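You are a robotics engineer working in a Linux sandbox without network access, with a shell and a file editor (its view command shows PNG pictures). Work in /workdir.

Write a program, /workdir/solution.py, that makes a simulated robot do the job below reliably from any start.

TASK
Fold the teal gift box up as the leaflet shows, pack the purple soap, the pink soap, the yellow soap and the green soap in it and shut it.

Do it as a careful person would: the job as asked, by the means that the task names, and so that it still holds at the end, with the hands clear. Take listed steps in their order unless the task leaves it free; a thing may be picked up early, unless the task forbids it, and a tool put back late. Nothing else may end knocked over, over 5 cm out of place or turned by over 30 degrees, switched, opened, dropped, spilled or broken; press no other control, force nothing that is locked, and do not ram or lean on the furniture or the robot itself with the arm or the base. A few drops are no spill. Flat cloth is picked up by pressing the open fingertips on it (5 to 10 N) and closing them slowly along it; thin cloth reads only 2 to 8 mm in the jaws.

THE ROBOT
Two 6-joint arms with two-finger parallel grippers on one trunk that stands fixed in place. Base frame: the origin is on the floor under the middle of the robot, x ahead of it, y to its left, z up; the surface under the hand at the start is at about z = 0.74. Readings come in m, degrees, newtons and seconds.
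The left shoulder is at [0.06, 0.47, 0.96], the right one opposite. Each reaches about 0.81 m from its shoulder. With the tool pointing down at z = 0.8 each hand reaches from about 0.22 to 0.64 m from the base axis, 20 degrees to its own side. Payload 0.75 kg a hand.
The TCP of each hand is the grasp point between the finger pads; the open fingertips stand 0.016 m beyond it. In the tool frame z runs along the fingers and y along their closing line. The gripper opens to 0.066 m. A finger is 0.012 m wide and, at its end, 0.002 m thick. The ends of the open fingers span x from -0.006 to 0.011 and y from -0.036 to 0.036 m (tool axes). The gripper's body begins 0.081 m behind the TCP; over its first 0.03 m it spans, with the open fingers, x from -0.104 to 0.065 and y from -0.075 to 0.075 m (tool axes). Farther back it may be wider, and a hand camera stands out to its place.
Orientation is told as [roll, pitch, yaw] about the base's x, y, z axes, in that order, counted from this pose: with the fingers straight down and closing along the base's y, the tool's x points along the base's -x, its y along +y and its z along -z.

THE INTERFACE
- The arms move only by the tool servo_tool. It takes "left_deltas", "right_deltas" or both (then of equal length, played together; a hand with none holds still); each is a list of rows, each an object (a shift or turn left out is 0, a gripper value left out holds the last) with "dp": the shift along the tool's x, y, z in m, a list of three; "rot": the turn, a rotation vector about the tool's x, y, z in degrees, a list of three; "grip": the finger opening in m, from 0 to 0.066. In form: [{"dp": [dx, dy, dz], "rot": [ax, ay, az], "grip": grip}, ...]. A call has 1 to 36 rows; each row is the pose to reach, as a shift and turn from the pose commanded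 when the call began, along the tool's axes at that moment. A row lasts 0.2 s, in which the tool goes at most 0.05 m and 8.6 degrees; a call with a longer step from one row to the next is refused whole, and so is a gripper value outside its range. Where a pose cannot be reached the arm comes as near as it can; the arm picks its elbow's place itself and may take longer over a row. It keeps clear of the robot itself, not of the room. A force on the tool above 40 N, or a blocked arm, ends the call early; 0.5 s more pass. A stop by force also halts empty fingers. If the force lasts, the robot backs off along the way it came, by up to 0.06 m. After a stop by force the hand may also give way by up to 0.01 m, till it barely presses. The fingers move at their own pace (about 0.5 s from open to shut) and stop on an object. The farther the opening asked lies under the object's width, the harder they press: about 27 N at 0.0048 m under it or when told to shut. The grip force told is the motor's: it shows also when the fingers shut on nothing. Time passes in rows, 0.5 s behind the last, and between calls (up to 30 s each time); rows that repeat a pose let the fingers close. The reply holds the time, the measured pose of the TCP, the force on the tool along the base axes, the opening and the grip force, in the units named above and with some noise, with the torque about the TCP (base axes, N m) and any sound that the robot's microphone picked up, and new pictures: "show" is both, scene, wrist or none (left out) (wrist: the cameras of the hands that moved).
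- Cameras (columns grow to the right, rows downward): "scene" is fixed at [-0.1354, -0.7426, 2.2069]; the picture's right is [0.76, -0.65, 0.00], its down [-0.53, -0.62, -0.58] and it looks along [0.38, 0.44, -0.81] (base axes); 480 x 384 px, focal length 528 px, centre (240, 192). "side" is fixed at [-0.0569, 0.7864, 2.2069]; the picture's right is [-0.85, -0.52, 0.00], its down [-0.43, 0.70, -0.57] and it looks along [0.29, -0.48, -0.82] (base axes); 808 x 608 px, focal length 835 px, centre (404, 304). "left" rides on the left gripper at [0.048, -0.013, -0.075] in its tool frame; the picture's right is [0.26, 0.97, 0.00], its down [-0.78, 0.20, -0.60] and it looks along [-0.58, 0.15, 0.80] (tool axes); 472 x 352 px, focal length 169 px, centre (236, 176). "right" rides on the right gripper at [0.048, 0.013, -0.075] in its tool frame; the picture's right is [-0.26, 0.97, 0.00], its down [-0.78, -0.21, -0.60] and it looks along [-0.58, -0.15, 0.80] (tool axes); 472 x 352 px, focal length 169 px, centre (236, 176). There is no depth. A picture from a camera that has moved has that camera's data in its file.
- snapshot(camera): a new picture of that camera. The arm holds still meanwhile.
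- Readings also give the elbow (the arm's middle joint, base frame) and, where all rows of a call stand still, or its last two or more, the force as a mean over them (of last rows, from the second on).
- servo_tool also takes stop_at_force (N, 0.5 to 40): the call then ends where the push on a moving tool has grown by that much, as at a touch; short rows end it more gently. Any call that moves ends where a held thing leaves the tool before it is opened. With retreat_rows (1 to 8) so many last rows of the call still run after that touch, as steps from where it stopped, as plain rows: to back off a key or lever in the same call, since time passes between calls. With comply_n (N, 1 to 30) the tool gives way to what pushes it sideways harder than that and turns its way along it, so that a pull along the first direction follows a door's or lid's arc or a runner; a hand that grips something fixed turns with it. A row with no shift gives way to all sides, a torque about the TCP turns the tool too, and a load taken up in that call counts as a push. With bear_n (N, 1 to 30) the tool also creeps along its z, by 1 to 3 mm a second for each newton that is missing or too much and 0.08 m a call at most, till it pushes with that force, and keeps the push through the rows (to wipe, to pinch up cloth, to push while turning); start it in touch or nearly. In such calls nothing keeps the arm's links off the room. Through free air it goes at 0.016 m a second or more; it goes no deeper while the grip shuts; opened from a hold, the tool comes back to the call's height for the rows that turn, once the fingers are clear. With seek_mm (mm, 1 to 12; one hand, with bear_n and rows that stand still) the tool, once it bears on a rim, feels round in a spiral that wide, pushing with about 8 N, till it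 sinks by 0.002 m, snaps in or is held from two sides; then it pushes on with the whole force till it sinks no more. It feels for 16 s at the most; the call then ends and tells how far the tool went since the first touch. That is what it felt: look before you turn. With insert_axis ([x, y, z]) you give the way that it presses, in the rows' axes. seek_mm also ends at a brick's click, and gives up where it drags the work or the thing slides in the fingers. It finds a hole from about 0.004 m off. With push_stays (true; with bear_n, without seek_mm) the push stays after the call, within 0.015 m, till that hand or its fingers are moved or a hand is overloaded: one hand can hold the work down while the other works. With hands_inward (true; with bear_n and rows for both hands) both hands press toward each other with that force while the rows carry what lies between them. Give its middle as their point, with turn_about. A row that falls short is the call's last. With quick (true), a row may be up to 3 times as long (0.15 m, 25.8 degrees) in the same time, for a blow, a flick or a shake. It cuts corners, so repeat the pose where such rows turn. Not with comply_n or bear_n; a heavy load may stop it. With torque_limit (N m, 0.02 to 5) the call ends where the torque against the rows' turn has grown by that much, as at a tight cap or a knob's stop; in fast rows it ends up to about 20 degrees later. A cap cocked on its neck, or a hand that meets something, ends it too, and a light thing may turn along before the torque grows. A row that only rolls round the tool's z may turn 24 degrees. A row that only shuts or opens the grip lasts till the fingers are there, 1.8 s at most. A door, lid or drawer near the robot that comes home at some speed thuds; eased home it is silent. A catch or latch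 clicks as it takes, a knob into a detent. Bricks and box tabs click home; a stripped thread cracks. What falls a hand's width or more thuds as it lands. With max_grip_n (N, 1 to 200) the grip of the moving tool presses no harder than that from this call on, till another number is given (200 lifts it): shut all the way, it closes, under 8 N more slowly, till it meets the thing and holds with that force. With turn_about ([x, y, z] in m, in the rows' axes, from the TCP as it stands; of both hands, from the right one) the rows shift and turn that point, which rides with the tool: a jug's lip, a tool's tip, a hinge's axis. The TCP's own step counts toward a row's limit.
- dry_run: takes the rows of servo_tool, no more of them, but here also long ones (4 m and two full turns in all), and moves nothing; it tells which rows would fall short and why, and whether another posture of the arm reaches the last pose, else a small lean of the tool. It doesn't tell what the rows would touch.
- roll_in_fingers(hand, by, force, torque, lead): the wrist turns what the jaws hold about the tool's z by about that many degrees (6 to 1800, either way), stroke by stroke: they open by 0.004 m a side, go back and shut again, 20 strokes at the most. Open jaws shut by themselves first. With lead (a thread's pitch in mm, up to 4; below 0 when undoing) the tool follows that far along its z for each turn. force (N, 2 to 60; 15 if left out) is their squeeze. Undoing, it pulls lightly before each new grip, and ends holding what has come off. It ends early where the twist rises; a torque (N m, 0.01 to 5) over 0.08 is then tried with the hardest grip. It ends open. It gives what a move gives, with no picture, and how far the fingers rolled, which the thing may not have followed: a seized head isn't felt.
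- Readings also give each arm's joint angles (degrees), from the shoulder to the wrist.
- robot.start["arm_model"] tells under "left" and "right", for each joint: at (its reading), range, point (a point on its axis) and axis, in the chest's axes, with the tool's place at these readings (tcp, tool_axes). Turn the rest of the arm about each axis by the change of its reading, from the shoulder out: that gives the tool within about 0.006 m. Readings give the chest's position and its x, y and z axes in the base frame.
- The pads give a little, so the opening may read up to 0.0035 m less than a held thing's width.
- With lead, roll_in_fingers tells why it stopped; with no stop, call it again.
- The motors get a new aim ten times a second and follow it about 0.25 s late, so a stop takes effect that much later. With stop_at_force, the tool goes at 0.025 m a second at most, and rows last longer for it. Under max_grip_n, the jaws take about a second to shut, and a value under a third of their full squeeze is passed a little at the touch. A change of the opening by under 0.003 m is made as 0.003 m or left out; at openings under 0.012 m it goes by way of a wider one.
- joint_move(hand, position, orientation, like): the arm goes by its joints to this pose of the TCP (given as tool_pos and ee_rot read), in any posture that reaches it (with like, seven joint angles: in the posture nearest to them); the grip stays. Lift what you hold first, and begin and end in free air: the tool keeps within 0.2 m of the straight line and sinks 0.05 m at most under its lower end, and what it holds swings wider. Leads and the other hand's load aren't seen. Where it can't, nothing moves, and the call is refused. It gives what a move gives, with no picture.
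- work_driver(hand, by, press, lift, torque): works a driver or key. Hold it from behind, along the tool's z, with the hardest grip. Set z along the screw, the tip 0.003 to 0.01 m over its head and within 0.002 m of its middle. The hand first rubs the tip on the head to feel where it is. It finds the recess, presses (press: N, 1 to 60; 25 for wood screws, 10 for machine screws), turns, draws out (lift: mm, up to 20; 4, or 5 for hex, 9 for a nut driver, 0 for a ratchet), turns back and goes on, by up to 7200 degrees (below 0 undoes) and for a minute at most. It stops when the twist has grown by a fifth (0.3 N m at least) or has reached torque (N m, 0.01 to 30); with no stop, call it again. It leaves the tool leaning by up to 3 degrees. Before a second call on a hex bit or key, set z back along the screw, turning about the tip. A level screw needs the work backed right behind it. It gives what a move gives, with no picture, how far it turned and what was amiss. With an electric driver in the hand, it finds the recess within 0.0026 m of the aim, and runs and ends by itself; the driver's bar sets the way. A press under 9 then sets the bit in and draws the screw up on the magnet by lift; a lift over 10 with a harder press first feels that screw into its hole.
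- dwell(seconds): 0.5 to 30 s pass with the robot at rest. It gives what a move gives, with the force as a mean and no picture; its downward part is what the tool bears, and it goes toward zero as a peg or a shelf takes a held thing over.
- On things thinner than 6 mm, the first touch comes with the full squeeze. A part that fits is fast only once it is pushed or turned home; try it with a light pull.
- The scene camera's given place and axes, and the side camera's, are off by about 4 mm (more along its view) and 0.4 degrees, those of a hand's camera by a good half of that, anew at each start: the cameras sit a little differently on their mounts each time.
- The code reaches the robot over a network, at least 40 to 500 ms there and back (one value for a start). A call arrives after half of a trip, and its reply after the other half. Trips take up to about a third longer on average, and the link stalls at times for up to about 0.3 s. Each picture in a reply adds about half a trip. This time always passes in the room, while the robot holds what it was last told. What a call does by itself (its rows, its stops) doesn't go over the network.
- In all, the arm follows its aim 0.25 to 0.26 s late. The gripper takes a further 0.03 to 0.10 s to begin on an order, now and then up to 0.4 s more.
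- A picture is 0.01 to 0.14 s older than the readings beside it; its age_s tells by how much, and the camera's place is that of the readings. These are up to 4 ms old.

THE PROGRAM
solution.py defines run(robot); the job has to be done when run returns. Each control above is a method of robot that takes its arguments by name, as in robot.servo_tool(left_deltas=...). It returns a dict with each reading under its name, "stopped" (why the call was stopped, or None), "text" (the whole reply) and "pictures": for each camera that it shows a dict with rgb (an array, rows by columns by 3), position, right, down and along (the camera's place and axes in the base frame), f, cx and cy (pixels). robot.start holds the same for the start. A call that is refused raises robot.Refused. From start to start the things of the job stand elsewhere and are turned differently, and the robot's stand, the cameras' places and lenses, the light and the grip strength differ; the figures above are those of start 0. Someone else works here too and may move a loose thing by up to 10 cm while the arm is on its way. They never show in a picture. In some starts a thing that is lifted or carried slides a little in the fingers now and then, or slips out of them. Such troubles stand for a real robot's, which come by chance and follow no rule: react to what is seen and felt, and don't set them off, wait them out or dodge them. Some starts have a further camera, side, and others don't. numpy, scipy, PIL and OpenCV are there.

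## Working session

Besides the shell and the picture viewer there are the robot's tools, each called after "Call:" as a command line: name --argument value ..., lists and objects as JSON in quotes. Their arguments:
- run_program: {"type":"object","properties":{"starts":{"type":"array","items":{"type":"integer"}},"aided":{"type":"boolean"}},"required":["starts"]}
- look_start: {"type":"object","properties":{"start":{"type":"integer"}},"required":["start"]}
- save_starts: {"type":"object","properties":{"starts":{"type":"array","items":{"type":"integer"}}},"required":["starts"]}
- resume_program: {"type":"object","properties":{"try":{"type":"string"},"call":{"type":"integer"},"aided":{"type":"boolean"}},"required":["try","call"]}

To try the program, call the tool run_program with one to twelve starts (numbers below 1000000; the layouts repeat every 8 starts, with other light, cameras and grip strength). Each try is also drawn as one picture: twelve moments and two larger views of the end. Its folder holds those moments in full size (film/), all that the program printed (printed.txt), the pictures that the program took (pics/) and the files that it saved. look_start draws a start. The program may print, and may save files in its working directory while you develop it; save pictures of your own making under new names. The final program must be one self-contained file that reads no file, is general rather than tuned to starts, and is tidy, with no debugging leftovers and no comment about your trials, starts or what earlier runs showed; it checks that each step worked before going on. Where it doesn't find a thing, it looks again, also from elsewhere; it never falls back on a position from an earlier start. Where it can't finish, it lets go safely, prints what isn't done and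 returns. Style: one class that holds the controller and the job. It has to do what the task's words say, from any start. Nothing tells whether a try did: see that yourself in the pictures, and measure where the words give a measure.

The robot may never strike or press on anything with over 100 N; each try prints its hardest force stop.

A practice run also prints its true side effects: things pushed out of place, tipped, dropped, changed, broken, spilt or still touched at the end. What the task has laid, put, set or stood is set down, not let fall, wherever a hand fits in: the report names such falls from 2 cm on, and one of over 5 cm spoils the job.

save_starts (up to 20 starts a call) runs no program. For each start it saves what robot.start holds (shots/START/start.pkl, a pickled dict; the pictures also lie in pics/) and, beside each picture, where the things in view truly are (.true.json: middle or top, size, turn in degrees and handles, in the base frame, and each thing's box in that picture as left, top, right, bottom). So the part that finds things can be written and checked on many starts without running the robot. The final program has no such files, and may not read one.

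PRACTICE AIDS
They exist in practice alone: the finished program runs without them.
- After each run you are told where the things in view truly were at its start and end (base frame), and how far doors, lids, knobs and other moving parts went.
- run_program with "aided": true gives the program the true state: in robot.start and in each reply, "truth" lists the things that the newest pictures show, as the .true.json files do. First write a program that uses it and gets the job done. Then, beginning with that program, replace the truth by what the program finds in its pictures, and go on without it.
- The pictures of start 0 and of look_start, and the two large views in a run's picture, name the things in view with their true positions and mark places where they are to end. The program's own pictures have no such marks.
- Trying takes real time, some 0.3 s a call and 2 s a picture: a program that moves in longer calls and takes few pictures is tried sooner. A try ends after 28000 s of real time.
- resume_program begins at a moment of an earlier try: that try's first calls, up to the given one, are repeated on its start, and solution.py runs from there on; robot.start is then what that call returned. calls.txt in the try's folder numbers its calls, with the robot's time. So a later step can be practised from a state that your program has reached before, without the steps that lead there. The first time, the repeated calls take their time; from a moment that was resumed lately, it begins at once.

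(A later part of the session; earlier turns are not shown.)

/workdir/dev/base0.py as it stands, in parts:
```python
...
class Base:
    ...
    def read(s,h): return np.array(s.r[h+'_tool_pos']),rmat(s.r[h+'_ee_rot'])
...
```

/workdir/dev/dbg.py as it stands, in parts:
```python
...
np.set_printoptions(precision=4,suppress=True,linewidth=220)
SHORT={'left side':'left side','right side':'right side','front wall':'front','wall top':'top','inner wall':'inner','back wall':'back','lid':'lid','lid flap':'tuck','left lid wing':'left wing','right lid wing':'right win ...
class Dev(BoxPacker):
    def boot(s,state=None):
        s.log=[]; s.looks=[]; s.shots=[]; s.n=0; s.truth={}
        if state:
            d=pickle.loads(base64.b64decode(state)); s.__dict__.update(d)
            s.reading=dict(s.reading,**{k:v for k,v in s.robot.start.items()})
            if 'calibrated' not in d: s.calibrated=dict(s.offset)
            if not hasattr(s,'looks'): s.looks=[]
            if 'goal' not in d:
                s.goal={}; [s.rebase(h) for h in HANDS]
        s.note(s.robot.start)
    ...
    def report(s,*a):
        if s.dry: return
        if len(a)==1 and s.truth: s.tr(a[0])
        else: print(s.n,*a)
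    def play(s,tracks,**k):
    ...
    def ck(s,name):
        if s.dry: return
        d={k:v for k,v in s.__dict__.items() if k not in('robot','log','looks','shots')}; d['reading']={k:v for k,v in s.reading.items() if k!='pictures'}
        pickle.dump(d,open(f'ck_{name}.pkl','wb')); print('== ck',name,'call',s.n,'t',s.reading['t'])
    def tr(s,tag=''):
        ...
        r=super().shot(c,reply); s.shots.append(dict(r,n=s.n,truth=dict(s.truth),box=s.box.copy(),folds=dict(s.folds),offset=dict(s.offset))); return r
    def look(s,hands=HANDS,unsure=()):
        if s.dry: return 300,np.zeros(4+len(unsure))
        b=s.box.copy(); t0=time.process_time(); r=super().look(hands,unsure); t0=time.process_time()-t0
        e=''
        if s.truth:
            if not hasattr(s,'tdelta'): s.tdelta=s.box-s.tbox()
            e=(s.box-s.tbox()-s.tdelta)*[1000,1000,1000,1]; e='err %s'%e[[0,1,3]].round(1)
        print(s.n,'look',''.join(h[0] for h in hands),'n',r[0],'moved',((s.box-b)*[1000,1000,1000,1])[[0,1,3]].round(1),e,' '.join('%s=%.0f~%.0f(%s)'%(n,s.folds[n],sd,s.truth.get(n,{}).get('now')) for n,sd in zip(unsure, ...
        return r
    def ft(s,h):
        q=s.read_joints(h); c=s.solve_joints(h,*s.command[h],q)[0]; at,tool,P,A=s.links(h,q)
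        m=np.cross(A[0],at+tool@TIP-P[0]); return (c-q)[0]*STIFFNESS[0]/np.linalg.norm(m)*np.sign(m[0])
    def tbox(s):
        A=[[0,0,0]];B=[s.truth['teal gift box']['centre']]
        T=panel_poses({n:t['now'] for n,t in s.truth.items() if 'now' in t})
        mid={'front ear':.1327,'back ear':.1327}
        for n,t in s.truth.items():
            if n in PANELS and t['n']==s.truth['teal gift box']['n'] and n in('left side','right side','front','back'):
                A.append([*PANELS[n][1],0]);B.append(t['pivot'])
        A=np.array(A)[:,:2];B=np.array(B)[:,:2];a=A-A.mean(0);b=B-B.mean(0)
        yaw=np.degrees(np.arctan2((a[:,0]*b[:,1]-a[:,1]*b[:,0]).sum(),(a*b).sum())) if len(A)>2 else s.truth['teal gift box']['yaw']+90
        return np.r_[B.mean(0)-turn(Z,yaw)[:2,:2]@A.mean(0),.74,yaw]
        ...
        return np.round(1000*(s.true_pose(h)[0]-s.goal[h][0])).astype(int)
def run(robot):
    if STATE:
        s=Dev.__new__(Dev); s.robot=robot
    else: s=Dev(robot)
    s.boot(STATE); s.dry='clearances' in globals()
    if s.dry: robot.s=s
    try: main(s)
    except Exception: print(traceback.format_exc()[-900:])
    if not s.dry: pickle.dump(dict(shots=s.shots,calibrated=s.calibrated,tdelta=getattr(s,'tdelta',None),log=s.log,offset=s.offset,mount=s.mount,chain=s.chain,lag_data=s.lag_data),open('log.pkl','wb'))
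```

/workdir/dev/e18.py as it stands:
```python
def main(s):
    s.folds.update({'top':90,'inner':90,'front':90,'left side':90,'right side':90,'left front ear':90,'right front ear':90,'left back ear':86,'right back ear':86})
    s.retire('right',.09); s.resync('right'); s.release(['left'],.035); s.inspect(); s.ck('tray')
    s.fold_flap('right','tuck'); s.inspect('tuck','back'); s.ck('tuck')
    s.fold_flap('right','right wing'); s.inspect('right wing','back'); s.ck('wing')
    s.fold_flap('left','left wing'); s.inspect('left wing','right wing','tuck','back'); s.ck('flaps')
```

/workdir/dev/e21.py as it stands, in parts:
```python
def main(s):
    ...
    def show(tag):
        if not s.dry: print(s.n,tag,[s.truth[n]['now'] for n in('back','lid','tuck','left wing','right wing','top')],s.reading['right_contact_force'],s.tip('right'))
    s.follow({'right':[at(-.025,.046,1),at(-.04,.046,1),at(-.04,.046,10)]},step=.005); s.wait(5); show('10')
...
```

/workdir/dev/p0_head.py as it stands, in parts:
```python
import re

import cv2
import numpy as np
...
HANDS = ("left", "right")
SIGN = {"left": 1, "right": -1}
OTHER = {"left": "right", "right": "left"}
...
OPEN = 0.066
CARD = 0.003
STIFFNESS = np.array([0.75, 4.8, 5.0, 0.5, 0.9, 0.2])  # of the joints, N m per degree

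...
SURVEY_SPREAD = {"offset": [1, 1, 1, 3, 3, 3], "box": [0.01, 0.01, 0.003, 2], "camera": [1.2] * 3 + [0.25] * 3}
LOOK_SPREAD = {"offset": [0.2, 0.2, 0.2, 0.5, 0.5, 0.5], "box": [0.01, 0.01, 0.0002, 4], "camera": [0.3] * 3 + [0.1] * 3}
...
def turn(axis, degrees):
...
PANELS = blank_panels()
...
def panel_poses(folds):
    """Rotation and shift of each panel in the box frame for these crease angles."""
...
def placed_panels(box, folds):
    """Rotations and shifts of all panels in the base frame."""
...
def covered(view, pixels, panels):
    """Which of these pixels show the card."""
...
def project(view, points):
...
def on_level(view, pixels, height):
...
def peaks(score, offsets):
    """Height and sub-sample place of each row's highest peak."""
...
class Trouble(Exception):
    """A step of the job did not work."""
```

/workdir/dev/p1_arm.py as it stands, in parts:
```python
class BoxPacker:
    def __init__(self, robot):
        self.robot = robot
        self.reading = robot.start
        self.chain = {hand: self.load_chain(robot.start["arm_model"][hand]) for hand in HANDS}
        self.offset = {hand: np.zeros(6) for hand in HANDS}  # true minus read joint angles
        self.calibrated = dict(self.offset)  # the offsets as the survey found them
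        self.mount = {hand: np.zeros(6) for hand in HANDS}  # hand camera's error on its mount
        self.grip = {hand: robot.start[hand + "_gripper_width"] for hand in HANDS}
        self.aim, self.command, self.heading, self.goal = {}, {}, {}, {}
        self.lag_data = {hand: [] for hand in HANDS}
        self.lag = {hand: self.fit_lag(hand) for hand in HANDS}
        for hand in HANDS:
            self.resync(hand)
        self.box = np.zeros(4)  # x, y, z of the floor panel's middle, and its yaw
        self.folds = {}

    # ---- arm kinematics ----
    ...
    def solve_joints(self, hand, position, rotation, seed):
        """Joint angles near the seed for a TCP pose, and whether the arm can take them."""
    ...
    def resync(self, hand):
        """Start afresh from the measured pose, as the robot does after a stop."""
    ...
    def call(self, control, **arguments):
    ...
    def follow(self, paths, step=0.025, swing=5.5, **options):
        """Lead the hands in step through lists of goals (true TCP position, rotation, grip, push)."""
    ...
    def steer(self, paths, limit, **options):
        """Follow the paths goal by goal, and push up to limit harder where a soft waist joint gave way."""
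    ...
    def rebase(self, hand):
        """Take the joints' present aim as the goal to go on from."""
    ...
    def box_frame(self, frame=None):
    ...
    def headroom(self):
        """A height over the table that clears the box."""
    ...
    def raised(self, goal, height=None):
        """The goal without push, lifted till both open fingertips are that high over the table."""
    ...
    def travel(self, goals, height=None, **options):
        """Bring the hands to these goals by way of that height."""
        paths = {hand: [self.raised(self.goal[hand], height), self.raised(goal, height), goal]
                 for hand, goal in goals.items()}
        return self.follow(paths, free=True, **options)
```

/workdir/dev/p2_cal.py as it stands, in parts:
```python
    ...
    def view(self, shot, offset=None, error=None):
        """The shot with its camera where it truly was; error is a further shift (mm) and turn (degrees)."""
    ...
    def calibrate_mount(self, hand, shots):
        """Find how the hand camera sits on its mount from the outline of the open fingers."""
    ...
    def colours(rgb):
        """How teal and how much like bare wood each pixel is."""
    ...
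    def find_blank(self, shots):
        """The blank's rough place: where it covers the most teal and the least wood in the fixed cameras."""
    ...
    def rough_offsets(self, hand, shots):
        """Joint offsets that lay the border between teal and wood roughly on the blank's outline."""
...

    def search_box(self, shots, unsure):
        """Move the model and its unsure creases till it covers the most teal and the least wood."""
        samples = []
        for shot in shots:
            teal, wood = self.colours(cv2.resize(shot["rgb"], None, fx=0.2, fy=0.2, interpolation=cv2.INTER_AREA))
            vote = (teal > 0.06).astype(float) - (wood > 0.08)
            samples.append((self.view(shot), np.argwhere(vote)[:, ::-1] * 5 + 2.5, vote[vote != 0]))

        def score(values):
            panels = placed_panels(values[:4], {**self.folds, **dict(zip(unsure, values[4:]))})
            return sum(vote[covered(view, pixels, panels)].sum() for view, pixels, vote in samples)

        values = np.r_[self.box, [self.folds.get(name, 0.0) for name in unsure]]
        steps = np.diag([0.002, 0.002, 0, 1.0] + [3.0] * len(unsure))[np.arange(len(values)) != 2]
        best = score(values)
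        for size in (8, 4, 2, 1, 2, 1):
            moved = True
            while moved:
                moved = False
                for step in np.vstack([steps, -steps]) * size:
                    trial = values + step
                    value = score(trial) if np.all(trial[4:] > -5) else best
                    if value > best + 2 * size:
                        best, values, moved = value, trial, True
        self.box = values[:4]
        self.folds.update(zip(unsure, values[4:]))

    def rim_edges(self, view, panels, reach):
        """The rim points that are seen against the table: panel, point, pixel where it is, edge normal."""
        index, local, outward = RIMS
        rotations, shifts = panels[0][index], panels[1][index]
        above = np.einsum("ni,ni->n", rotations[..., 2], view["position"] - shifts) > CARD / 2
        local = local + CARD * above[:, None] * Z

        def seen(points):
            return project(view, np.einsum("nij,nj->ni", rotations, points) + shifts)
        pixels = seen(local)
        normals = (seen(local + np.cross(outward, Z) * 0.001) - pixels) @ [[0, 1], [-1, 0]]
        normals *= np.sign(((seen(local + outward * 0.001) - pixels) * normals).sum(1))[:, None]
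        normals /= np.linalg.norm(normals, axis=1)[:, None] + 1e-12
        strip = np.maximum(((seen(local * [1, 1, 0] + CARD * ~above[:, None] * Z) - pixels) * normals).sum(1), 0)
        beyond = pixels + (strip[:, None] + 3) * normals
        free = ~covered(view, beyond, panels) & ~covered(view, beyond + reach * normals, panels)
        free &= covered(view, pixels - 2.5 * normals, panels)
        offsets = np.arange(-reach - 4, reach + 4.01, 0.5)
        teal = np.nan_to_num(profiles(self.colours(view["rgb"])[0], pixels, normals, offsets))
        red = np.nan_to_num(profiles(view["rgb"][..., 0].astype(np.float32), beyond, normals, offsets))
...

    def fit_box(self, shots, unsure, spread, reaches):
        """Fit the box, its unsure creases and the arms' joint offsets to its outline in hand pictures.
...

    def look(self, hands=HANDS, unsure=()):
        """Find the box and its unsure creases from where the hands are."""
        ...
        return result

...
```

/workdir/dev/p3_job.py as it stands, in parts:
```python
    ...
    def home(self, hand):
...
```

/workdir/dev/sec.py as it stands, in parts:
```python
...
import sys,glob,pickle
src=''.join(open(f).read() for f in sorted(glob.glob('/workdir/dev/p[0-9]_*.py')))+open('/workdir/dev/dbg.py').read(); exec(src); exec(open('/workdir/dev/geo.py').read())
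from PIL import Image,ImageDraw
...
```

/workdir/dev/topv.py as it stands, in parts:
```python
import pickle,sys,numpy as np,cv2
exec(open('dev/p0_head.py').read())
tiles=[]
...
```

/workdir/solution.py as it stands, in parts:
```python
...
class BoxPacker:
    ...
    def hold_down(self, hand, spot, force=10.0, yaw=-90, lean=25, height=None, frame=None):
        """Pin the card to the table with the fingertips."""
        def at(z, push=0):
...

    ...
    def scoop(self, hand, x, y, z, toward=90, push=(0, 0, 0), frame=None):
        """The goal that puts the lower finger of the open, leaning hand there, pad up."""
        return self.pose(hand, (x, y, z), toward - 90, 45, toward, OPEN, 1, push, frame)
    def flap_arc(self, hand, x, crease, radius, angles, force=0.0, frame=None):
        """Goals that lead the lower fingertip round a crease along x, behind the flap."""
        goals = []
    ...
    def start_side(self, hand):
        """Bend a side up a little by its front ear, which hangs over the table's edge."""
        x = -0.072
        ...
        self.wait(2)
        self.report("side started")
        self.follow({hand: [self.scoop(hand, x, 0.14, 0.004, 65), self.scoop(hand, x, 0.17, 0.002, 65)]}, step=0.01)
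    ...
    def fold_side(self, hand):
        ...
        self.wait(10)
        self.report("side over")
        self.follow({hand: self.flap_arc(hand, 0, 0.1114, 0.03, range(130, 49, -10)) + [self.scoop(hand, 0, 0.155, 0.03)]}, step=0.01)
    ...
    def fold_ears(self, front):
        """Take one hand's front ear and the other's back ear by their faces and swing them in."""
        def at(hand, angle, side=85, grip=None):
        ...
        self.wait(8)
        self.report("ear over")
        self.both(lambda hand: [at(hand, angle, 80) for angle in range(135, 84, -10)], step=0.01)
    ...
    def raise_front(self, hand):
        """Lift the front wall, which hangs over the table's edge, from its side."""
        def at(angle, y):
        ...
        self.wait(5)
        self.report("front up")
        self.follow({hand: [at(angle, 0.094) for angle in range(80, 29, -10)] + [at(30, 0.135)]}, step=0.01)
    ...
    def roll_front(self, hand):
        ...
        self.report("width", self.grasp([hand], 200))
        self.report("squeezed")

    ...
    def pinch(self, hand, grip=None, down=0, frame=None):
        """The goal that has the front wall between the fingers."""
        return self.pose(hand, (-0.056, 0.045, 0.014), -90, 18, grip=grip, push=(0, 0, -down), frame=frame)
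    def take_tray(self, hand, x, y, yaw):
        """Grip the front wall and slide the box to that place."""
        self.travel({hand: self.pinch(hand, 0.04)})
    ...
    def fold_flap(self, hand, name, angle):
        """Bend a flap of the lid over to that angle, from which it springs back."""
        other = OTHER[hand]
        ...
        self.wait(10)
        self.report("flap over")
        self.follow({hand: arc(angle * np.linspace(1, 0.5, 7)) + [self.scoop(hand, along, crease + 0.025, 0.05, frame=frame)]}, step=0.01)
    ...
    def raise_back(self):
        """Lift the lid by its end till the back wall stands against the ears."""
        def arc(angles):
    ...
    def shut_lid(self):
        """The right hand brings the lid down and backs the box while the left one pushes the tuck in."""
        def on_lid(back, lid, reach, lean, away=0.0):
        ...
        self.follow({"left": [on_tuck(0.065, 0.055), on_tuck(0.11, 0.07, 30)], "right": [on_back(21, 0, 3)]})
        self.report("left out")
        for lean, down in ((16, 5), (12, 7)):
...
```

```bash
cd /workdir && mkdir -p dev/old && cp dev/p[0-9]_*.py dev/dbg.py dev/old/ && python3 - <<'EOF'
import re
# ---------- head ----------
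p='dev/p0_head.py'; s=open(p).read()
s=s.replace('''STIFFNESS = np.array(''','''SOAP = np.array([0.062, 0.036, 0.018])
SOAP_HUES = {"purple": (240, 305), "pink": (315, 375), "yellow": (44, 75), "green": (100, 152)}
SLOTS = (0.073, 0.0245, -0.0245, -0.073)  # the soaps' places across the tray
CLEAR = 0.21  # the folding needs the table free this far to both sides
STIFFNESS = np.array(''')
open(p,'w').write(s)
# ---------- arm ----------
p='dev/p1_arm.py'; s=open(p).read()
s=s.replace('''        self.box = np.zeros(4)  # x, y, z of the floor panel's middle, and its yaw
        self.folds = {}
''','''        self.box = np.array([0, 0, 0.74, 0.0])  # x, y, z of the floor panel's middle, and its yaw
        self.folds = dict.fromkeys(PANELS, 0.0)  # the creases' angles
        self.edge = None  # x of the table's front edge
        self.soaps = {}  # x, y, z, yaw where each was last seen
        self.packed = {}  # the slot of each soap that is in the box
''')
s=s.replace('''        return self.follow(paths, free=True, **options)
''','''        return self.follow(paths, free=True, **options)

    def both(self, goals, **options):
        """Lead both hands through the goals that a function gives for a hand."""
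        return self.follow({hand: goals(hand) for hand in HANDS}, **options)

    def wait(self, seconds):
        self.call("dwell", seconds=seconds)

    def width(self, hand):
        return self.reading[hand + "_gripper_width"]

    def grasp(self, hands, force, least, most):
        """Shut the fingers with that force on something whose thickness lies between least and most."""
        self.follow({hand: [(*self.goal[hand][:2], 0.0, self.goal[hand][3])] for hand in hands}, hold=5, max_grip_n=force)
        self.check_grip(hands, least, most)

    def check_grip(self, hands, least, most):
        for hand in hands:
            if not least < self.width(hand) < most:
                raise Trouble("the %s hand holds %.1f mm" % (hand, 1000 * self.width(hand)))

    def release(self, hands, width):
        self.follow({hand: [(*self.goal[hand][:2], width, np.zeros(3))] for hand in hands}, hold=2)

    def let_go(self, hand, height=None):
        self.follow({hand: [self.raised(self.goal[hand], -1), self.raised(self.goal[hand], height)]})

    def back_off(self):
        """Open the fingers and draw both hands back the way that they point."""
        for hand in HANDS:
            self.resync(hand)
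        self.both(lambda hand: [(*self.goal[hand][:2], min(self.width(hand) + 0.025, OPEN), np.zeros(3))], hold=2)
        for hand in HANDS:
            position, rotation, *rest = self.goal[hand]
            goal = (position - 0.04 * rotation[:, 2], rotation, *rest[:2])
            if self.reaches(hand, goal):
                self.follow({hand: [goal]}, step=0.01)

    def reaches(self, hand, goal):
        return self.solve_joints(hand, goal[0], goal[1], self.goal[hand][4])[1]

    def table(self):
        """The robot's own frame, at the table's height."""
        return self.box * [0, 0, 1, 0]

    def over_box(self, hand):
        """The pose from which the hand's camera sees the whole box."""
        return self.pose(hand, (0.38, 0.165, 0.17), -90, 35, grip=OPEN, frame=self.table())

    def over_side(self, hand):
        """The pose from which the hand's camera sees its side of the table."""
        return self.pose(hand, (0.42, 0.33, 0.19), -90, 15, grip=OPEN, frame=self.table())

    def rise_to(self, pose, hands=HANDS):
        """Lift the hands over everything and take them to that pose."""
        self.follow({hand: [self.raised(self.goal[hand], -1), self.raised(self.goal[hand], self.headroom() + 0.03), pose(hand)]
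                     for hand in hands}, hold=2, free=True)
''')
open(p,'w').write(s)
# ---------- cameras ----------
p='dev/p2_cal.py'; s=open(p).read()
a=s.index("    def search_box"); b=s.index("    def rim_edges")
s=s[:a]+'''    def votes(self, shots):
        """For each shot its view, and a thinned-out set of its teal (+1) and wood (-1) pixels."""
        samples = []
        for shot in shots:
            teal, wood = self.colours(cv2.resize(shot["rgb"], None, fx=0.2, fy=0.2, interpolation=cv2.INTER_AREA))
            vote = (teal > 0.06).astype(float) - (wood > 0.08)
            samples.append((self.view(shot), np.argwhere(vote)[:, ::-1] * 5 + 2.5, vote[vote != 0]))
        return samples

    @staticmethod
    def votes_covered(samples, box, folds):
        panels = placed_panels(box, folds)
        return np.concatenate([vote[covered(view, pixels, panels)] for view, pixels, vote in samples])

    def agreement(self, samples):
        """Near 1 where the model lies on teal, less where it lies on wood."""
        votes = self.votes_covered(samples, self.box, self.folds)
        return votes.sum() / (len(votes) + 20)

    def search_box(self, samples, boxes, guesses):
        """From the best of these places and each guess at some creases, move the
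        model till it covers the most teal and the least wood."""
        unsure = list(guesses[0])

        def score(values):
            return self.votes_covered(samples, values[:4], {**self.folds, **dict(zip(unsure, values[4:]))}).sum()

        def climb(values):
            best = score(values)
            for size in (8, 4, 2, 1, 2, 1):
                moved = True
                while moved:
                    moved = False
                    for step in np.vstack([steps, -steps]) * size:
                        trial = values + step
                        value = score(trial) if np.all(trial[4:] > -5) else best
                        if value > best + 2 * size:
                            best, values, moved = value, trial, True
            return values

        steps = np.delete(np.diag([0.002, 0.002, 0, 1.0] + [3.0] * len(unsure)), 2, 0)
        starts = [max((np.r_[box, [guess[name] for name in unsure]] for box in boxes), key=score) for guess in guesses]
        ends = [climb(start) for start in starts]
        values = ends[np.argmax([score(end) - 5 * rank for rank, end in enumerate(ends)])]
        self.box = values[:4]
        self.folds.update(zip(unsure, values[4:]))

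'''+s[b:]
a=s.index("    def look(self")
s=s[:a]+'''    def look(self, *guesses):
        """Find the box from where the hands are. Each guess holds angles that the same few creases may have."""
        guesses = guesses or ({},)
        shots = [self.shot(hand) for hand in HANDS]
        samples, last = self.votes(shots), self.box
        self.search_box(samples, [last], guesses)
        if self.agreement(samples) < 0.8:
            shifts = np.arange(-0.12, 0.121, 0.03)
            self.search_box(samples, [last + [x, y, 0, yaw] for x in shifts for y in shifts for yaw in (-40, -20, 0, 20, 40)], guesses)
        if self.agreement(samples) < 0.6:
            self.box = last
            raise Trouble("the box is not seen")
        self.report_fit = self.agreement(samples), self.fit_box(shots, list(guesses[0]), LOOK_SPREAD, (8, 4, 2))
        for hand in HANDS:
            self.rebase(hand)
        return shots

    def inspect(self, *guesses):
        self.rise_to(self.over_box)
        return self.look(*guesses)

    def approach(self, goals, height=None):
        """Hover over the goals that a function gives, find the box from there, and go down to them."""
        for _ in range(3):
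            self.travel({hand: self.raised(goal, height) for hand, goal in goals().items()}, height, hold=2)
            last = self.box
            self.look()
            if np.all(np.abs(self.box - last) < [0.02, 0.02, 1, 8]):
                self.travel(goals(), height)
                return
            self.rise_to(self.over_box)
        raise Trouble("the box does not stay where it is")

    # ---- the table and the soaps ----

    def find_edge(self, shots):
        """The x at which the wood begins, beside the box."""
        xs, found = np.arange(0.19, 0.32, 0.001), []
        for shot in shots:
            ys = SIGN[shot["camera"]] * np.arange(0.2, 0.36, 0.005)
            pixels = project(self.view(shot), np.stack(np.meshgrid(xs, ys, self.box[2]), -1)[:, :, 0]).astype(np.float32) - 0.5
            wood = cv2.remap(self.colours(shot["rgb"])[1], pixels[..., 0], pixels[..., 1], cv2.INTER_LINEAR)
            height, place = peaks(np.median(wood[:, 6:] - wood[:, :-6], 0)[None], xs[3:-3])
            found += list(place[height > 0.03])
        if not found:
            raise Trouble("the table's edge is not seen")
        return np.mean(found)

    def soap_votes(self, rgb, name):
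        """+1 where a picture has that soap's colour, -1 where it has another; the wood sets the white balance."""
        wood = rgb[self.colours(rgb)[1] > 0.08]
        gain = [1.0, 0.835, 0.62] / np.median(wood, 0) * np.median(wood[:, 0]) if len(wood) > 500 else 1.0
        hue, saturation, value = np.moveaxis(cv2.cvtColor((rgb * gain / 255).astype(np.float32), cv2.COLOR_RGB2HSV), 2, 0)
        low, high = SOAP_HUES[name]
        coloured = (saturation > 0.2) & (value > 0.2)
        own = coloured & ((hue - low) % 360 < high - low) & ((saturation > 0.45) | (name != "yellow"))
        return 2.0 * own - coloured

    def fit_soap(self, view, name):
        """The place at which a soap's outline covers most of its colour, and the share of it that does."""
        vote, level = self.soap_votes(view["rgb"], name), self.box[2]
        spots = on_level(view, np.argwhere(vote > 0)[:, ::-1] + 0.5, level + 0.014)[:, :2]
        counts, xs, ys = np.histogram2d(*spots.T, [np.arange(0.2, 0.8, 0.01), np.arange(-0.6, 0.6, 0.01)])
        counts = cv2.GaussianBlur(counts, (0, 0), 2.5)
        row, column = np.unravel_index(counts.argmax(), counts.shape)
        corners = SOAP * [[x, y, z] for x in (-0.5, 0.5) for y in (-0.5, 0.5) for z in (0, 1)]

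        def inside(place):
            mask = np.zeros(vote.shape, np.uint8)
            outline = project(view, corners @ turn(Z, place[3]).T + place[:3]) - 0.5
            cv2.fillConvexPoly(mask, cv2.convexHull(np.round(np.clip(outline, -2000, 2000) * 16).astype(np.int32)), 1, shift=4)
            return vote[mask > 0]

        def score(place):
            return inside(place).sum()

        place = max((np.array([xs[row] + 0.005, ys[column] + 0.005, level, yaw]) for yaw in range(-90, 90, 15)), key=score)
        steps = np.diag([0.001, 0.001, 0, 1.5])[[0, 1, 3]]
        for size in (8, 4, 4, 2, 2, 1, 1, 0.5):
            for step in steps * size:
                trials = place + np.arange(-2, 3)[:, None] * step
                scores = np.array([score(trial) for trial in trials])
                place = trials[scores == scores.max()].mean(0)
        place[3] = (place[3] + 90) % 180 - 90
        return place, (inside(place) > 0).sum() / (len(inside(place)) + 30)

    def find_soap(self, name, shots):
        """Note where the soap is seen best in these shots; tells whether it is seen at all."""
        place, share = max((self.fit_soap(self.view(shot), name) for shot in shots), key=lambda fit: fit[1])
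        self.report_soap = share
        if share > 0.25:
            self.soaps[name] = place
        return share > 0.25

    def find_soaps(self, names):
        """Look for these soaps over both sides of the table, then over the box, then with the fixed cameras."""
        for pose, cameras in ((self.over_side, HANDS), (self.over_box, HANDS), (self.over_box, self.fixed_cameras()),
                              (self.over_side, self.fixed_cameras())):
            self.rise_to(pose)
            shots = [self.shot(camera) for camera in cameras]
            names = [name for name in names if not self.find_soap(name, shots)]
            if not names:
                return
        raise Trouble("the %s soap is not seen" % names[0])

    def fixed_cameras(self):
        return [camera for camera in self.robot.start["pictures"] if camera not in HANDS]

    def survey(self):
        """Find the flat blank and the table's edge, and calibrate arms and hand cameras on the blank."""
        for pose, cameras in ((self.over_side, self.fixed_cameras()), (self.over_box, self.fixed_cameras() + list(HANDS))):
            self.both(lambda hand: [pose(hand)], hold=2, free=True)
            box = self.find_blank([self.view(self.shot(camera)) for camera in cameras])
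            if box is not None:
                break
        else:
            raise Trouble("the flat box is not seen")
        self.box, beside, shots = box, [self.shot(hand) for hand in HANDS], []
        self.report("rough", self.box)
        poses = [partial(self.pose, tip=tip, yaw=yaw, lean=lean, toward=toward) for tip, yaw, lean, toward in (
            ((0, 0.15, 0.11), -90, 0, 90), ((-0.1, 0.13, 0.07), -45, 0, 90), ((0.07, 0.15, 0.07), -135, 15, 135),
            ((-0.08, 0.12, 0.07), 0, 30, 90), ((0, 0.16, 0.06), -90, 35, 90))]
        for pose in poses + [self.over_box]:
            reply = self.both(lambda hand: [pose(hand)], hold=2, show="wrist", free=True)
            shots += [self.shot(hand, reply) for hand in HANDS]
        for hand in HANDS:
            own = [shot for shot in shots if shot["camera"] == hand]
            self.calibrate_mount(hand, own)
            self.rough_offsets(hand, own)
        self.report("fit", self.fit_box(shots, (), SURVEY_SPREAD, (10, 6, 3, 2))[0], self.box)
        for hand in HANDS:
            self.rebase(hand)
        self.report("agree", [round(self.agreement([sample]), 2) for sample in self.votes(shots)])
        if min(self.agreement([sample]) for sample in self.votes(shots)) < 0.8:
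            raise Trouble("the pictures of the flat box do not agree")
        self.calibrated = dict(self.offset)
        self.edge = self.find_edge(beside)
        self.report("edge", self.edge)

    def report(self, *items):
        pass
'''
open(p,'w').write(s)
p='dev/p0_head.py'; s=open(p).read()
s=s.replace("import re\n","import re\nfrom functools import partial\n")
open(p,'w').write(s)
EOF
rm dev/p3_job.py
cat > dev/p4_fold.py <<'EOF'

    # ---- folding the tray ----

    def hold_down(self, hand, spot, force=10.0, yaw=-90, lean=25, height=None, frame=None):
        """Pin the card to the table with the fingertips."""
        def at(z, push=0):
            return self.pose(hand, (*spot, z), yaw, lean, grip=0.05, push=(0, 0, -push), frame=frame)
        self.travel({hand: at(0.02)}, height)
        self.follow({hand: [at(0.004), at(0.004, force)]})

    def shift_box(self, x):
        """Take the box between the outer fingers of both hands and slide it to x, square to the robot."""
        def at(hand, gap, z, push=(0, 0, 0), frame=None):
            touch = 0.1528 if self.folds[hand + " side"] < 45 else 0.1129
            return self.pose(hand, (along, touch + gap, z), 0, 25, 90, 0.05, 1, push, frame)
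        along = 0.03 if self.folds["left side"] < 45 else 0.0
        for _ in range(4):
            target = np.array([x, 0, self.box[2], 0])
            if np.all(np.abs(self.box - target) < [0.005, 0.015, 1, 3]):
                return
            self.approach(lambda: {hand: at(hand, 0.012, 0.02) for hand in HANDS})
            self.both(lambda hand: [at(hand, 0.01, 0), at(hand, 0.01, 0, (0, 0, -1.5)), at(hand, 0, 0, (0, 0, -1.5)),
                                    at(hand, 0, 0, (0, -3, -1))], step=0.01)
            self.both(lambda hand: [at(hand, 0, 0, (0, -3, -1), frame) for frame in np.linspace(self.box, target, 4)], step=0.015)
            self.box = target
            self.both(lambda hand: [at(hand, 0, 0), at(hand, 0.012, 0.005), at(hand, 0.012, 0.05)])
            self.inspect()
        raise Trouble("the box does not slide to its place")

    def scoop(self, hand, x, y, z, toward=90, push=(0, 0, 0), frame=None):
        """The goal that puts the lower finger of the open, leaning hand there, pad up."""
        return self.pose(hand, (x, y, z), toward - 90, 45, toward, OPEN, 1, push, frame)

    def flap_arc(self, hand, x, crease, radius, angles, force=0.0, frame=None):
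        """Goals that lead the lower fingertip round a crease along x, behind the flap."""
        goals = []
        for angle in angles:
            sin, cos = np.sin(np.radians(angle)), np.cos(np.radians(angle))
            push = force * np.array([0, -sin, cos])
            goals.append(self.scoop(hand, x, crease + radius * cos + 0.003 * sin,
                                    max(0.002, CARD / 2 + radius * sin - 0.003 * cos), 90, push, frame))
        return goals

    def start_side(self, hand):
        """Bend a side up a little by its front ear, which hangs over the table's edge."""
        def at(y, z):
            return self.scoop(hand, -0.072, y, z, 65)
        self.shift_box(self.edge + 0.048)
        self.approach(lambda: {hand: at(0.167, 0.01)})
        self.hold_down(OTHER[hand], (-0.02, 0.0))
        self.follow({hand: [at(0.165, -0.01), at(0.139, -0.01), at(0.137, 0.008), at(0.131, 0.022)]}, step=0.01)
        self.wait(2)
        self.report("side started")
        self.follow({hand: [at(0.14, 0.004), at(0.17, 0.002)]}, step=0.01)

    def fold_side(self, hand):
        """Get under a started side and bend it far over, from where it springs back nearly upright."""
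        def arc(angles, force=0.0):
            return self.flap_arc(hand, 0, 0.1114, 0.03, angles, force)
        self.shift_box(self.edge + 0.048)
        self.approach(lambda: {hand: self.scoop(hand, 0, 0.167, 0.015)})
        self.hold_down(OTHER[hand], (0, 0))
        self.follow({hand: [self.scoop(hand, 0, 0.163, 0.002)] + arc(range(0, 101, 10), 2.5)}, step=0.01)
        self.steer({hand: arc((112, 122, 128, 130), 2.5)}, 2, step=0.01)
        self.wait(10)
        self.report("side over")
        self.follow({hand: arc(range(120, 49, -10)) + [self.scoop(hand, 0, 0.155, 0.03)]}, step=0.01)

    def fold_ears(self, ears):
        """Take one hand's front ear and the other's back ear by their faces and swing them in."""
        def at(hand, angle, side=85, grip=None):
            end = -1 if "front" in ears[hand] else 1
            name = ears[hand].replace(hand, "left")
            rotation, shift = panel_poses({"left side": side, name: angle})[name]
            tip = rotation @ [end * 0.0937, 0.1284, CARD / 2] + shift
            lean = np.interp(angle, [50, 90, 130, 145], [0, 18, 18, 12])
            return self.pose(hand, tip, (end - 1) * 90 - end * angle, lean, 90 + end * (90 - angle), grip)
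        self.shift_box(self.edge + 0.094)
        start = {hand: max(self.folds[ears[hand]], 0) for hand in HANDS}
        self.approach(lambda: {hand: at(hand, start[hand], 72, 0.042) for hand in HANDS})
        self.both(lambda hand: [at(hand, start[hand], 80, 0.02)])
        self.grasp(HANDS, 200, 0.0008, 0.005)
        self.both(lambda hand: [at(hand, angle) for angle in np.linspace(start[hand] + 10, 145, 14)], step=0.01)
        self.wait(8)
        self.report("ear over")
        self.check_grip(HANDS, 0.0008, 0.005)
        self.both(lambda hand: [at(hand, angle, 80) for angle in range(135, 84, -10)], step=0.01)
        self.release(HANDS, 0.016)

    def raise_front(self, hand):
        """Lift the front wall, which hangs over the table's edge, from its side."""
        def at(angle, y):
            sin, cos = np.sin(np.radians(angle)), np.cos(np.radians(angle))
            return self.scoop(hand, -0.0592 - 0.058 * cos - 0.009 * sin, y, 0.058 * sin - 0.014 * cos, 55 + 0.35 * angle)
        self.shift_box(self.edge + 0.094)
        self.approach(lambda: {hand: self.scoop(hand, -0.117, 0.13, 0.01, 55)})
        self.hold_down(OTHER[hand], (0.025, 0.0), 15, yaw=90, lean=30)
        self.follow({hand: [at(0, 0.128), at(0, 0.094)] + [at(angle, 0.094) for angle in range(10, 91, 10)]}, step=0.01)
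        self.wait(5)
        self.report("front up")
        self.follow({hand: [at(angle, 0.094) for angle in range(80, 29, -10)]
                     + [at(30, 0.135), self.scoop(hand, -0.09, 0.16, 0.03, 55)]}, step=0.01)

    def roll_front(self, hand):
        """Roll the inner wall over with the far finger while the other hand stands its side upright."""
        def side(y, z, lean, toward, grip, push=0):
            return self.pose(other, (0.025, y, z), 0, lean, toward, grip, push=(0, 0, -push))

        def at(x, z, grip, back, ahead=0.0, down=0.0):
            return self.pose(hand, (x, 0.045, z), -90, np.hypot(back, 18), np.degrees(np.arctan2(18, -back)), grip, 1,
                             (ahead, 0, -down))
        other = OTHER[hand]
        self.shift_box(self.edge + 0.149)
        self.approach(lambda: {other: side(0.116, 0.008, 9, 0, 0.042)}, 0.08)
        self.follow({other: [side(0.112, 0.007, 10, 8, 0.012)]})
        self.grasp([other], 200, 0.0008, 0.005)
        self.follow({other: [side(0.112, 0.004, 10, 8, 0, 15)]})
        self.approach(lambda: {hand: at(-0.145, 0.045, 0, 0)}, 0.09)
        self.follow({hand: [at(*goal) for goal in (
            (-0.11, 0.055, 0, 8, 0.5), (-0.064, 0.074, 0.03, 12, 0.8), (-0.044, 0.072, 0.06, 15, 1.8, 0.5),
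            (-0.031, 0.062, 0.06, 22, 1.2, 1.5), (-0.024, 0.052, 0.042, 28, 1.5, 3))]}, step=0.004, swing=3)
        for goal in ((-0.021, 0.043, 0.043, 22, 2, 5), (-0.023, 0.031, 0.038, 12, 1.5, 7), (-0.031, 0.02, 0.029, 6, 1, 9),
                     (-0.04, 0.014, 0.02, 2, 1, 9), (-0.047, 0.012, 0.013, 0, 1, 8)):
            self.follow({hand: [at(*goal)]}, step=0.003, swing=3)
            self.report("roll")
        self.folds.update(front=90, top=58, inner=121)
        self.grasp([hand], 200, 0.006, 0.012)
        self.report("squeezed")

    def press_top(self, hand):
        """Bear on the ridge of the rolled wall with the shut fingers, a little under the arm's force limit."""
        def at(z, down=0.0):
            return self.pose(hand, (-0.0515, 0.07, z), 0, 27, 48, 0, push=(0, 0, -down))
        self.approach(lambda: {hand: at(0.058)}, 0.06)
        down = 10.0
        for _ in range(4):
            self.follow({hand: [at(0.042, down)]}, step=0.003, hold=3)
            self.report("press", down, self.reading[hand + "_contact_force"], self.tip(hand))
            missing = 33 - np.linalg.norm(self.reading[hand + "_contact_force"])
            if missing < 3:
                break
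            down += min(0.7 * missing, 8)
        self.wait(8)
        self.report("pressed")

    def lock_front(self, hand):
        """Roll the front wall over the ears and press its tabs home."""
        other = OTHER[hand]
        self.roll_front(hand)
        self.follow({other: [self.raised(self.goal[other], -1)]})
        self.release([other], 0.03)
        self.grasp([hand], 10, 0.006, 0.012)
        self.press_top(other)
        self.release([hand], 0.02)
        self.report("released")
        self.folds.update(top=85, inner=95)
        self.press_top(hand)

    # ---- folding the lid ----

    def pinch(self, hand, grip=None, frame=None):
        """The goal that has the front wall between the fingers."""
        return self.pose(hand, (-0.056, 0.045, 0.014), -90, 18, grip=grip, frame=frame)

    def take_tray(self, hand, x, y, yaw):
        """Grip the front wall and slide the box to that place."""
        self.approach(lambda: {hand: self.pinch(hand, 0.04)})
        self.grasp([hand], 200, 0.006, 0.014)
        start, self.box = self.box, np.array([x, y, self.box[2], yaw])
        self.follow({hand: [self.pinch(hand, frame=frame) for frame in np.linspace(start, self.box, 7)]}, step=0.012)
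        self.check_grip([hand], 0.006, 0.014)

    def move_tray(self, x, y, yaw):
        """Slide the tray to that place, unless it stands there."""
        for _ in range(4):
            if np.all(np.abs(self.box - [x, y, 0, yaw]) < [0.02, 0.02, 1, 6]):
                return
            self.take_tray("left", x, y, yaw)
            self.release(["left"], 0.035)
            self.inspect()
        raise Trouble("the box does not slide to its place")

    def get_under(self, hand, outside, inside):
        """Tip the tray with the other hand, which holds it, and slide a finger under the lid.
        Two functions give the finger's goals."""
        other = OTHER[hand]
        self.approach(lambda: {hand: self.raised(outside(), 0.04)}, 0.08)
        axes, origin = self.box_frame()
        position, rotation = self.goal[other][:2]
        pivot, tip = origin - 0.0607 * axes[:, 0], turn(axes[:, 1], -10)
        self.follow({other: [(pivot + tip @ (position - pivot), tip @ rotation, None, np.zeros(3))]}, swing=3)
        self.report("tipped")
        self.follow({hand: [outside(), inside()]})
        self.follow({other: [(position, rotation, None, -3 * Z)]}, swing=3)
        self.release([other], 0.035)

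    def sideways(self):
        """The frame, square to the robot, of the box that stands with its lid to the right."""
        return self.box + [0, 0, 0, 90]

    def fold_flap(self, hand, name, angle):
        """Bend a flap of the lid over to that angle, from which it springs back."""
        def frame():
            return self.sideways() if name == "tuck" else self.box

        def arc(angles, force=0.0):
            return self.flap_arc(hand, along, crease, 0.024, angles, force, frame())
        other = OTHER[hand]
        if name == "tuck":
            self.take_tray(other, self.edge + 0.139, 0.085, -90)
            along, crease, spot = -0.04, 0.2087, (0.04, -0.145)
        else:
            self.take_tray(other, self.edge + 0.104, SIGN[other] * 0.05, 0)
            along, crease, spot = 0.162, 0.107, (0.14, 0.0)
        self.get_under(hand, lambda: self.scoop(hand, along, crease + 0.05, 0.003, frame=frame()), lambda: arc([1])[0])
        self.hold_down(other, spot, 15, height=0.09, frame=frame())
        self.report("held")
        self.follow({hand: arc(np.linspace(10, angle - 30, 10), 2.5)}, step=0.01)
        self.steer({hand: arc(angle - np.array([25, 12, 4, 0]), 2.5)}, 3, step=0.01)
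        self.wait(10)
        self.report("flap over")
        self.follow({hand: arc(angle * np.linspace(1, 0.5, 7)) + [self.scoop(hand, along, crease + 0.025, 0.05, frame=frame())]},
                    step=0.01)

    def raise_back(self):
        """Lift the lid by its end till the back wall stands against the ears."""
        def at(y, z):
            return self.scoop("right", -0.035, y, z, frame=self.sideways())

        def arc(angles):
            return self.flap_arc("right", -0.035, 0.0592, 0.128, angles, 0.8, self.sideways())
        self.take_tray("left", self.edge + 0.139, 0.085, -90)
        self.get_under("right", lambda: at(0.222, 0.008), lambda: at(0.187, 0.008))
        self.hold_down("left", (0.04, 0.015), 12, frame=self.sideways())
        self.follow({"right": arc(range(10, 101, 10))}, step=0.012)
        self.wait(10)
        self.report("back up")
        self.folds["back"] = 45
        self.follow({"right": arc(range(90, 39, -10)) + [at(0.21, 0.1)]}, step=0.012)

    def shut_lid(self):
        """The right hand brings the lid down and backs the box while the left one pushes the tuck in."""
        def on_lid(back, lid, reach, lean, away=0.0):
            rotation, shift = panel_poses({"back": back, "lid": max(lid, self.folds["lid"])})["lid"]
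            x, _, z = rotation @ [0.1003 + reach, 0, -0.003] + shift
            force = rotation[:, 2] * 0.1 / reach * (away == 0)
            return self.pose("right", (0, x + away, z), 0, lean, 90, OPEN, -1, (0, force[0], force[2]), self.sideways())

        def on_back(lean, ahead, down):
            return self.pose("right", (0, 0.0625, 0.03), 0, lean, 90, OPEN, 1, (0, -ahead, -down), self.sideways())

        def on_tuck(y, z, lean=20, ahead=0.0):
            return self.pose("left", (0, y, z), 0, lean, 90, 0, 0, (0, -ahead, 0), self.sideways())
        self.move_tray(self.edge + 0.119, 0.03, -90)
        rest = self.folds["back"]
        self.approach(lambda: {"left": on_tuck(0.074, 0.02, 35), "right": on_lid(rest - 5, 0, 0.095, 50, 0.04)})
        self.follow({"left": [on_tuck(0.064, 0.02, 35)]})
        self.follow({"right": [on_lid(rest, 0, 0.095, 50), on_lid(65, 8, 0.095, 50), on_lid(88, 10, 0.09, 50)]}, step=0.008)
        goals = [on_lid(90, 25, 0.075, 48), on_lid(90, 40, 0.062, 45), on_lid(90, 53, 0.056, 42), on_back(38, 0, 2)]
        self.steer({"right": goals, "left": [on_tuck(0.064, 0.02, 35)] * len(goals)}, 3, step=0.008)
        self.follow({"left": [on_tuck(0.072, 0.025, 35), on_tuck(0.072, 0.052)]}, step=0.01)
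        self.report("ready")
        stages = ((0.06, 38, 1, 2), (0.052, 38, 3, 2), (0.045, 38, 3, 2), (0.045, 31, 3, 3), (0.047, 25, 2.5, 4),
                  (0.05, 20, 2, 5), (0.054, 20, 1, 5))
        self.steer({"left": [on_tuck(y, 0.052, 20, ahead) for y, _, ahead, _ in stages],
                    "right": [on_back(lean, 0.7 * ahead, down) for _, lean, ahead, down in stages]}, 3, step=0.008)
        self.follow({"left": [on_tuck(0.065, 0.055), on_tuck(0.11, 0.07, 30)], "right": [on_back(20, 0, 4)]})
        self.report("left out")
        self.follow({"right": [on_back(16, 0, 5), on_back(12, 0, 7)]}, step=0.008)
        self.wait(3)
        self.report("pressed")

    # ---- the soaps ----

    def take_soap(self, name):
        """Look at a soap from close by and grip it. Gives the hand, and a function that
        makes its goal with the soap that high over some frame."""
        def at(frame, height, grip=None):
            return self.pose(hand, (0, 0, 0.007 + height), 0, lean, 180, grip, frame=frame)
        hand = "left" if self.soaps[name][1] > 0 else "right"
        for _ in range(3):
            soap = self.soaps[name]
            for lean in (15, 25, 35):
                if all(self.reaches(hand, at(soap + [0.01, 0, 0, 0], height)) for height in (0, 0.07)):
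                    break
            self.travel({hand: at(soap, 0.06, OPEN)}, 0.07, hold=2)
            if not self.find_soap(name, [self.shot(hand)]):
                raise Trouble("the %s soap is not where it was" % name)
            if np.linalg.norm((self.soaps[name] - soap)[:2]) < 0.025:
                break
        soap = self.soaps[name]
        in_box = np.all(np.abs(self.in_box_frame(soap)) < [0.06, 0.11])
        self.follow({hand: [at(soap, 0.03, 0.048 if in_box else 0.06), at(soap, CARD * in_box)]}, step=0.01, hold=2)
        self.grasp([hand], 15, 0.012, 0.045)
        return hand, at

    def in_box_frame(self, place):
        axes, origin = self.box_frame()
        return (axes.T @ (place[:3] - origin))[:2]

    def set_down(self, hand, goal):
        self.check_grip([hand], 0.012, 0.045)
        self.follow({hand: [goal]}, step=0.006, hold=2)
        self.release([hand], self.width(hand) + 0.008)
        self.let_go(hand, 0.07)

    def in_the_way(self, name):
        x, y, _, yaw = self.soaps[name]
        return abs(y) - np.abs(turn(Z, yaw)[1]) @ SOAP / 2 < CLEAR

    def park_soap(self, name):
        """Set a soap down at the nearest free place beside the room that the folding needs."""
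        hand, at = self.take_soap(name)
        soap, others = self.soaps[name], [place for other, place in self.soaps.items() if other != name]
        places = [np.array([x, SIGN[hand] * y, soap[2], 0]) for x in self.edge + np.arange(0.07, 0.33, 0.02)
                  for y in CLEAR + np.arange(0.04, 0.2, 0.02)]
        free = [place for place in places if all(np.linalg.norm((place - other)[:2]) > 0.085 for other in others)]
        place = min(free, key=lambda place: np.linalg.norm((place - soap)[:2]))
        self.follow({hand: [at(soap, 0.025), at(place, 0.025)]}, step=0.015)
        self.set_down(hand, at(place, -0.001))

    def clear_table(self):
        """Find the soaps and move those that lie in the way."""
        for _ in range(8):
            self.find_soaps(list(SOAP_HUES))
            names = [name for name in SOAP_HUES if self.in_the_way(name)]
            if not names:
                return
            self.attempt(self.park_soap, names[0])
        raise Trouble("the soaps cannot be moved out of the way")

    def pack_soap(self, name, slot):
        """Carry a soap low to the tray's side, lift it over the wall and lay it in its slot."""
        def by_box(y):
            axes, origin = self.box_frame()
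            return np.r_[origin + axes @ [0.004, y, CARD], self.box[3]]
        hand, at = self.take_soap(name)
        soap = self.soaps[name]
        if abs(self.in_box_frame(soap)[1]) < 0.11:
            self.follow({hand: [at(soap, 0.051)]}, step=0.015)
        else:
            self.follow({hand: [at(soap, 0.025), at(by_box(SIGN[hand] * 0.21), 0.023)]}, step=0.015, hold=2)
            self.check_grip([hand], 0.012, 0.045)
            self.look()
            self.follow({hand: [at(by_box(SIGN[hand] * 0.16), height) for height in (0.023, 0.048)]}, step=0.015)
        self.follow({hand: [at(by_box(slot), 0.048)]}, step=0.015)
        self.set_down(hand, at(by_box(slot), -0.001))
        self.report("packed")

    def pack(self):
        """Lay the soaps in a row, from the tray's sides inward."""
        self.move_tray(self.edge + 0.109, 0, 0)
        self.find_soaps(list(SOAP_HUES))
        self.rise_to(self.over_box)
        for name in sorted(SOAP_HUES, key=lambda name: self.soaps[name][0]):
            free = [slot for slot in SLOTS if slot not in self.packed.values()]
            slot = free[0 if self.soaps[name][1] > 0 else -1]
            for _ in range(4):
                self.attempt(self.pack_soap, name, slot)
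                if not self.find_soap(name, self.inspect()):
                    self.find_soaps([name])
                    self.rise_to(self.over_box)
                self.report("in box", name, self.in_box_frame(self.soaps[name]) - [0.004, slot])
                if np.all(np.abs(self.in_box_frame(self.soaps[name]) - [0.004, slot]) < [0.018, 0.013]):
                    self.packed[name] = slot
                    break
            else:
                raise Trouble("the %s soap is not in the box" % name)

    # ---- the job ----

    def attempt(self, step, *arguments):
        """Try a step, and back off if it goes wrong; tells whether it ran through."""
        try:
            step(*arguments)
            return True
        except Trouble as trouble:
            print("%s: %s" % (step.__name__, trouble))
            self.back_off()
            return False

    def fold(self, wanted, slack, step, *arguments):
        """Repeat a step till its creases are seen at the wanted angles, less the slack at most."""
        for _ in range(4):
            before = {name: self.folds[name] for name in wanted}
            done = self.attempt(step, *arguments)
            self.inspect(*((wanted, before) if done else (before, wanted)))
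            if all(self.folds[name] > angle - slack for name, angle in wanted.items()):
                return
        raise Trouble("the %s does not stay folded" % " and the ".join(wanted))

    def prepare(self):
        if not any(self.attempt(self.survey) for _ in range(3)):
            raise Trouble("the flat box is not found")
        self.clear_table()
        self.inspect()

    def fold_sides(self):
        for hand in HANDS:
            self.fold({hand + " side": 19, hand + " front ear": 9}, 10, self.start_side, hand)
        for hand in HANDS:
            self.fold({hand + " side": 76}, 12, self.fold_side, hand)

    def fold_all_ears(self):
        for ears in (("left front ear", "right back ear"), ("left back ear", "right front ear")):
            self.fold(dict.fromkeys(ears, 85), 25, self.fold_ears, dict(zip(HANDS, ears)))

    def fold_front(self):
        self.fold({"front": 43}, 15, self.raise_front, "left")

    def lock(self):
        self.fold({"front": 90, "top": 90, "inner": 90}, 20, self.lock_front, "left")
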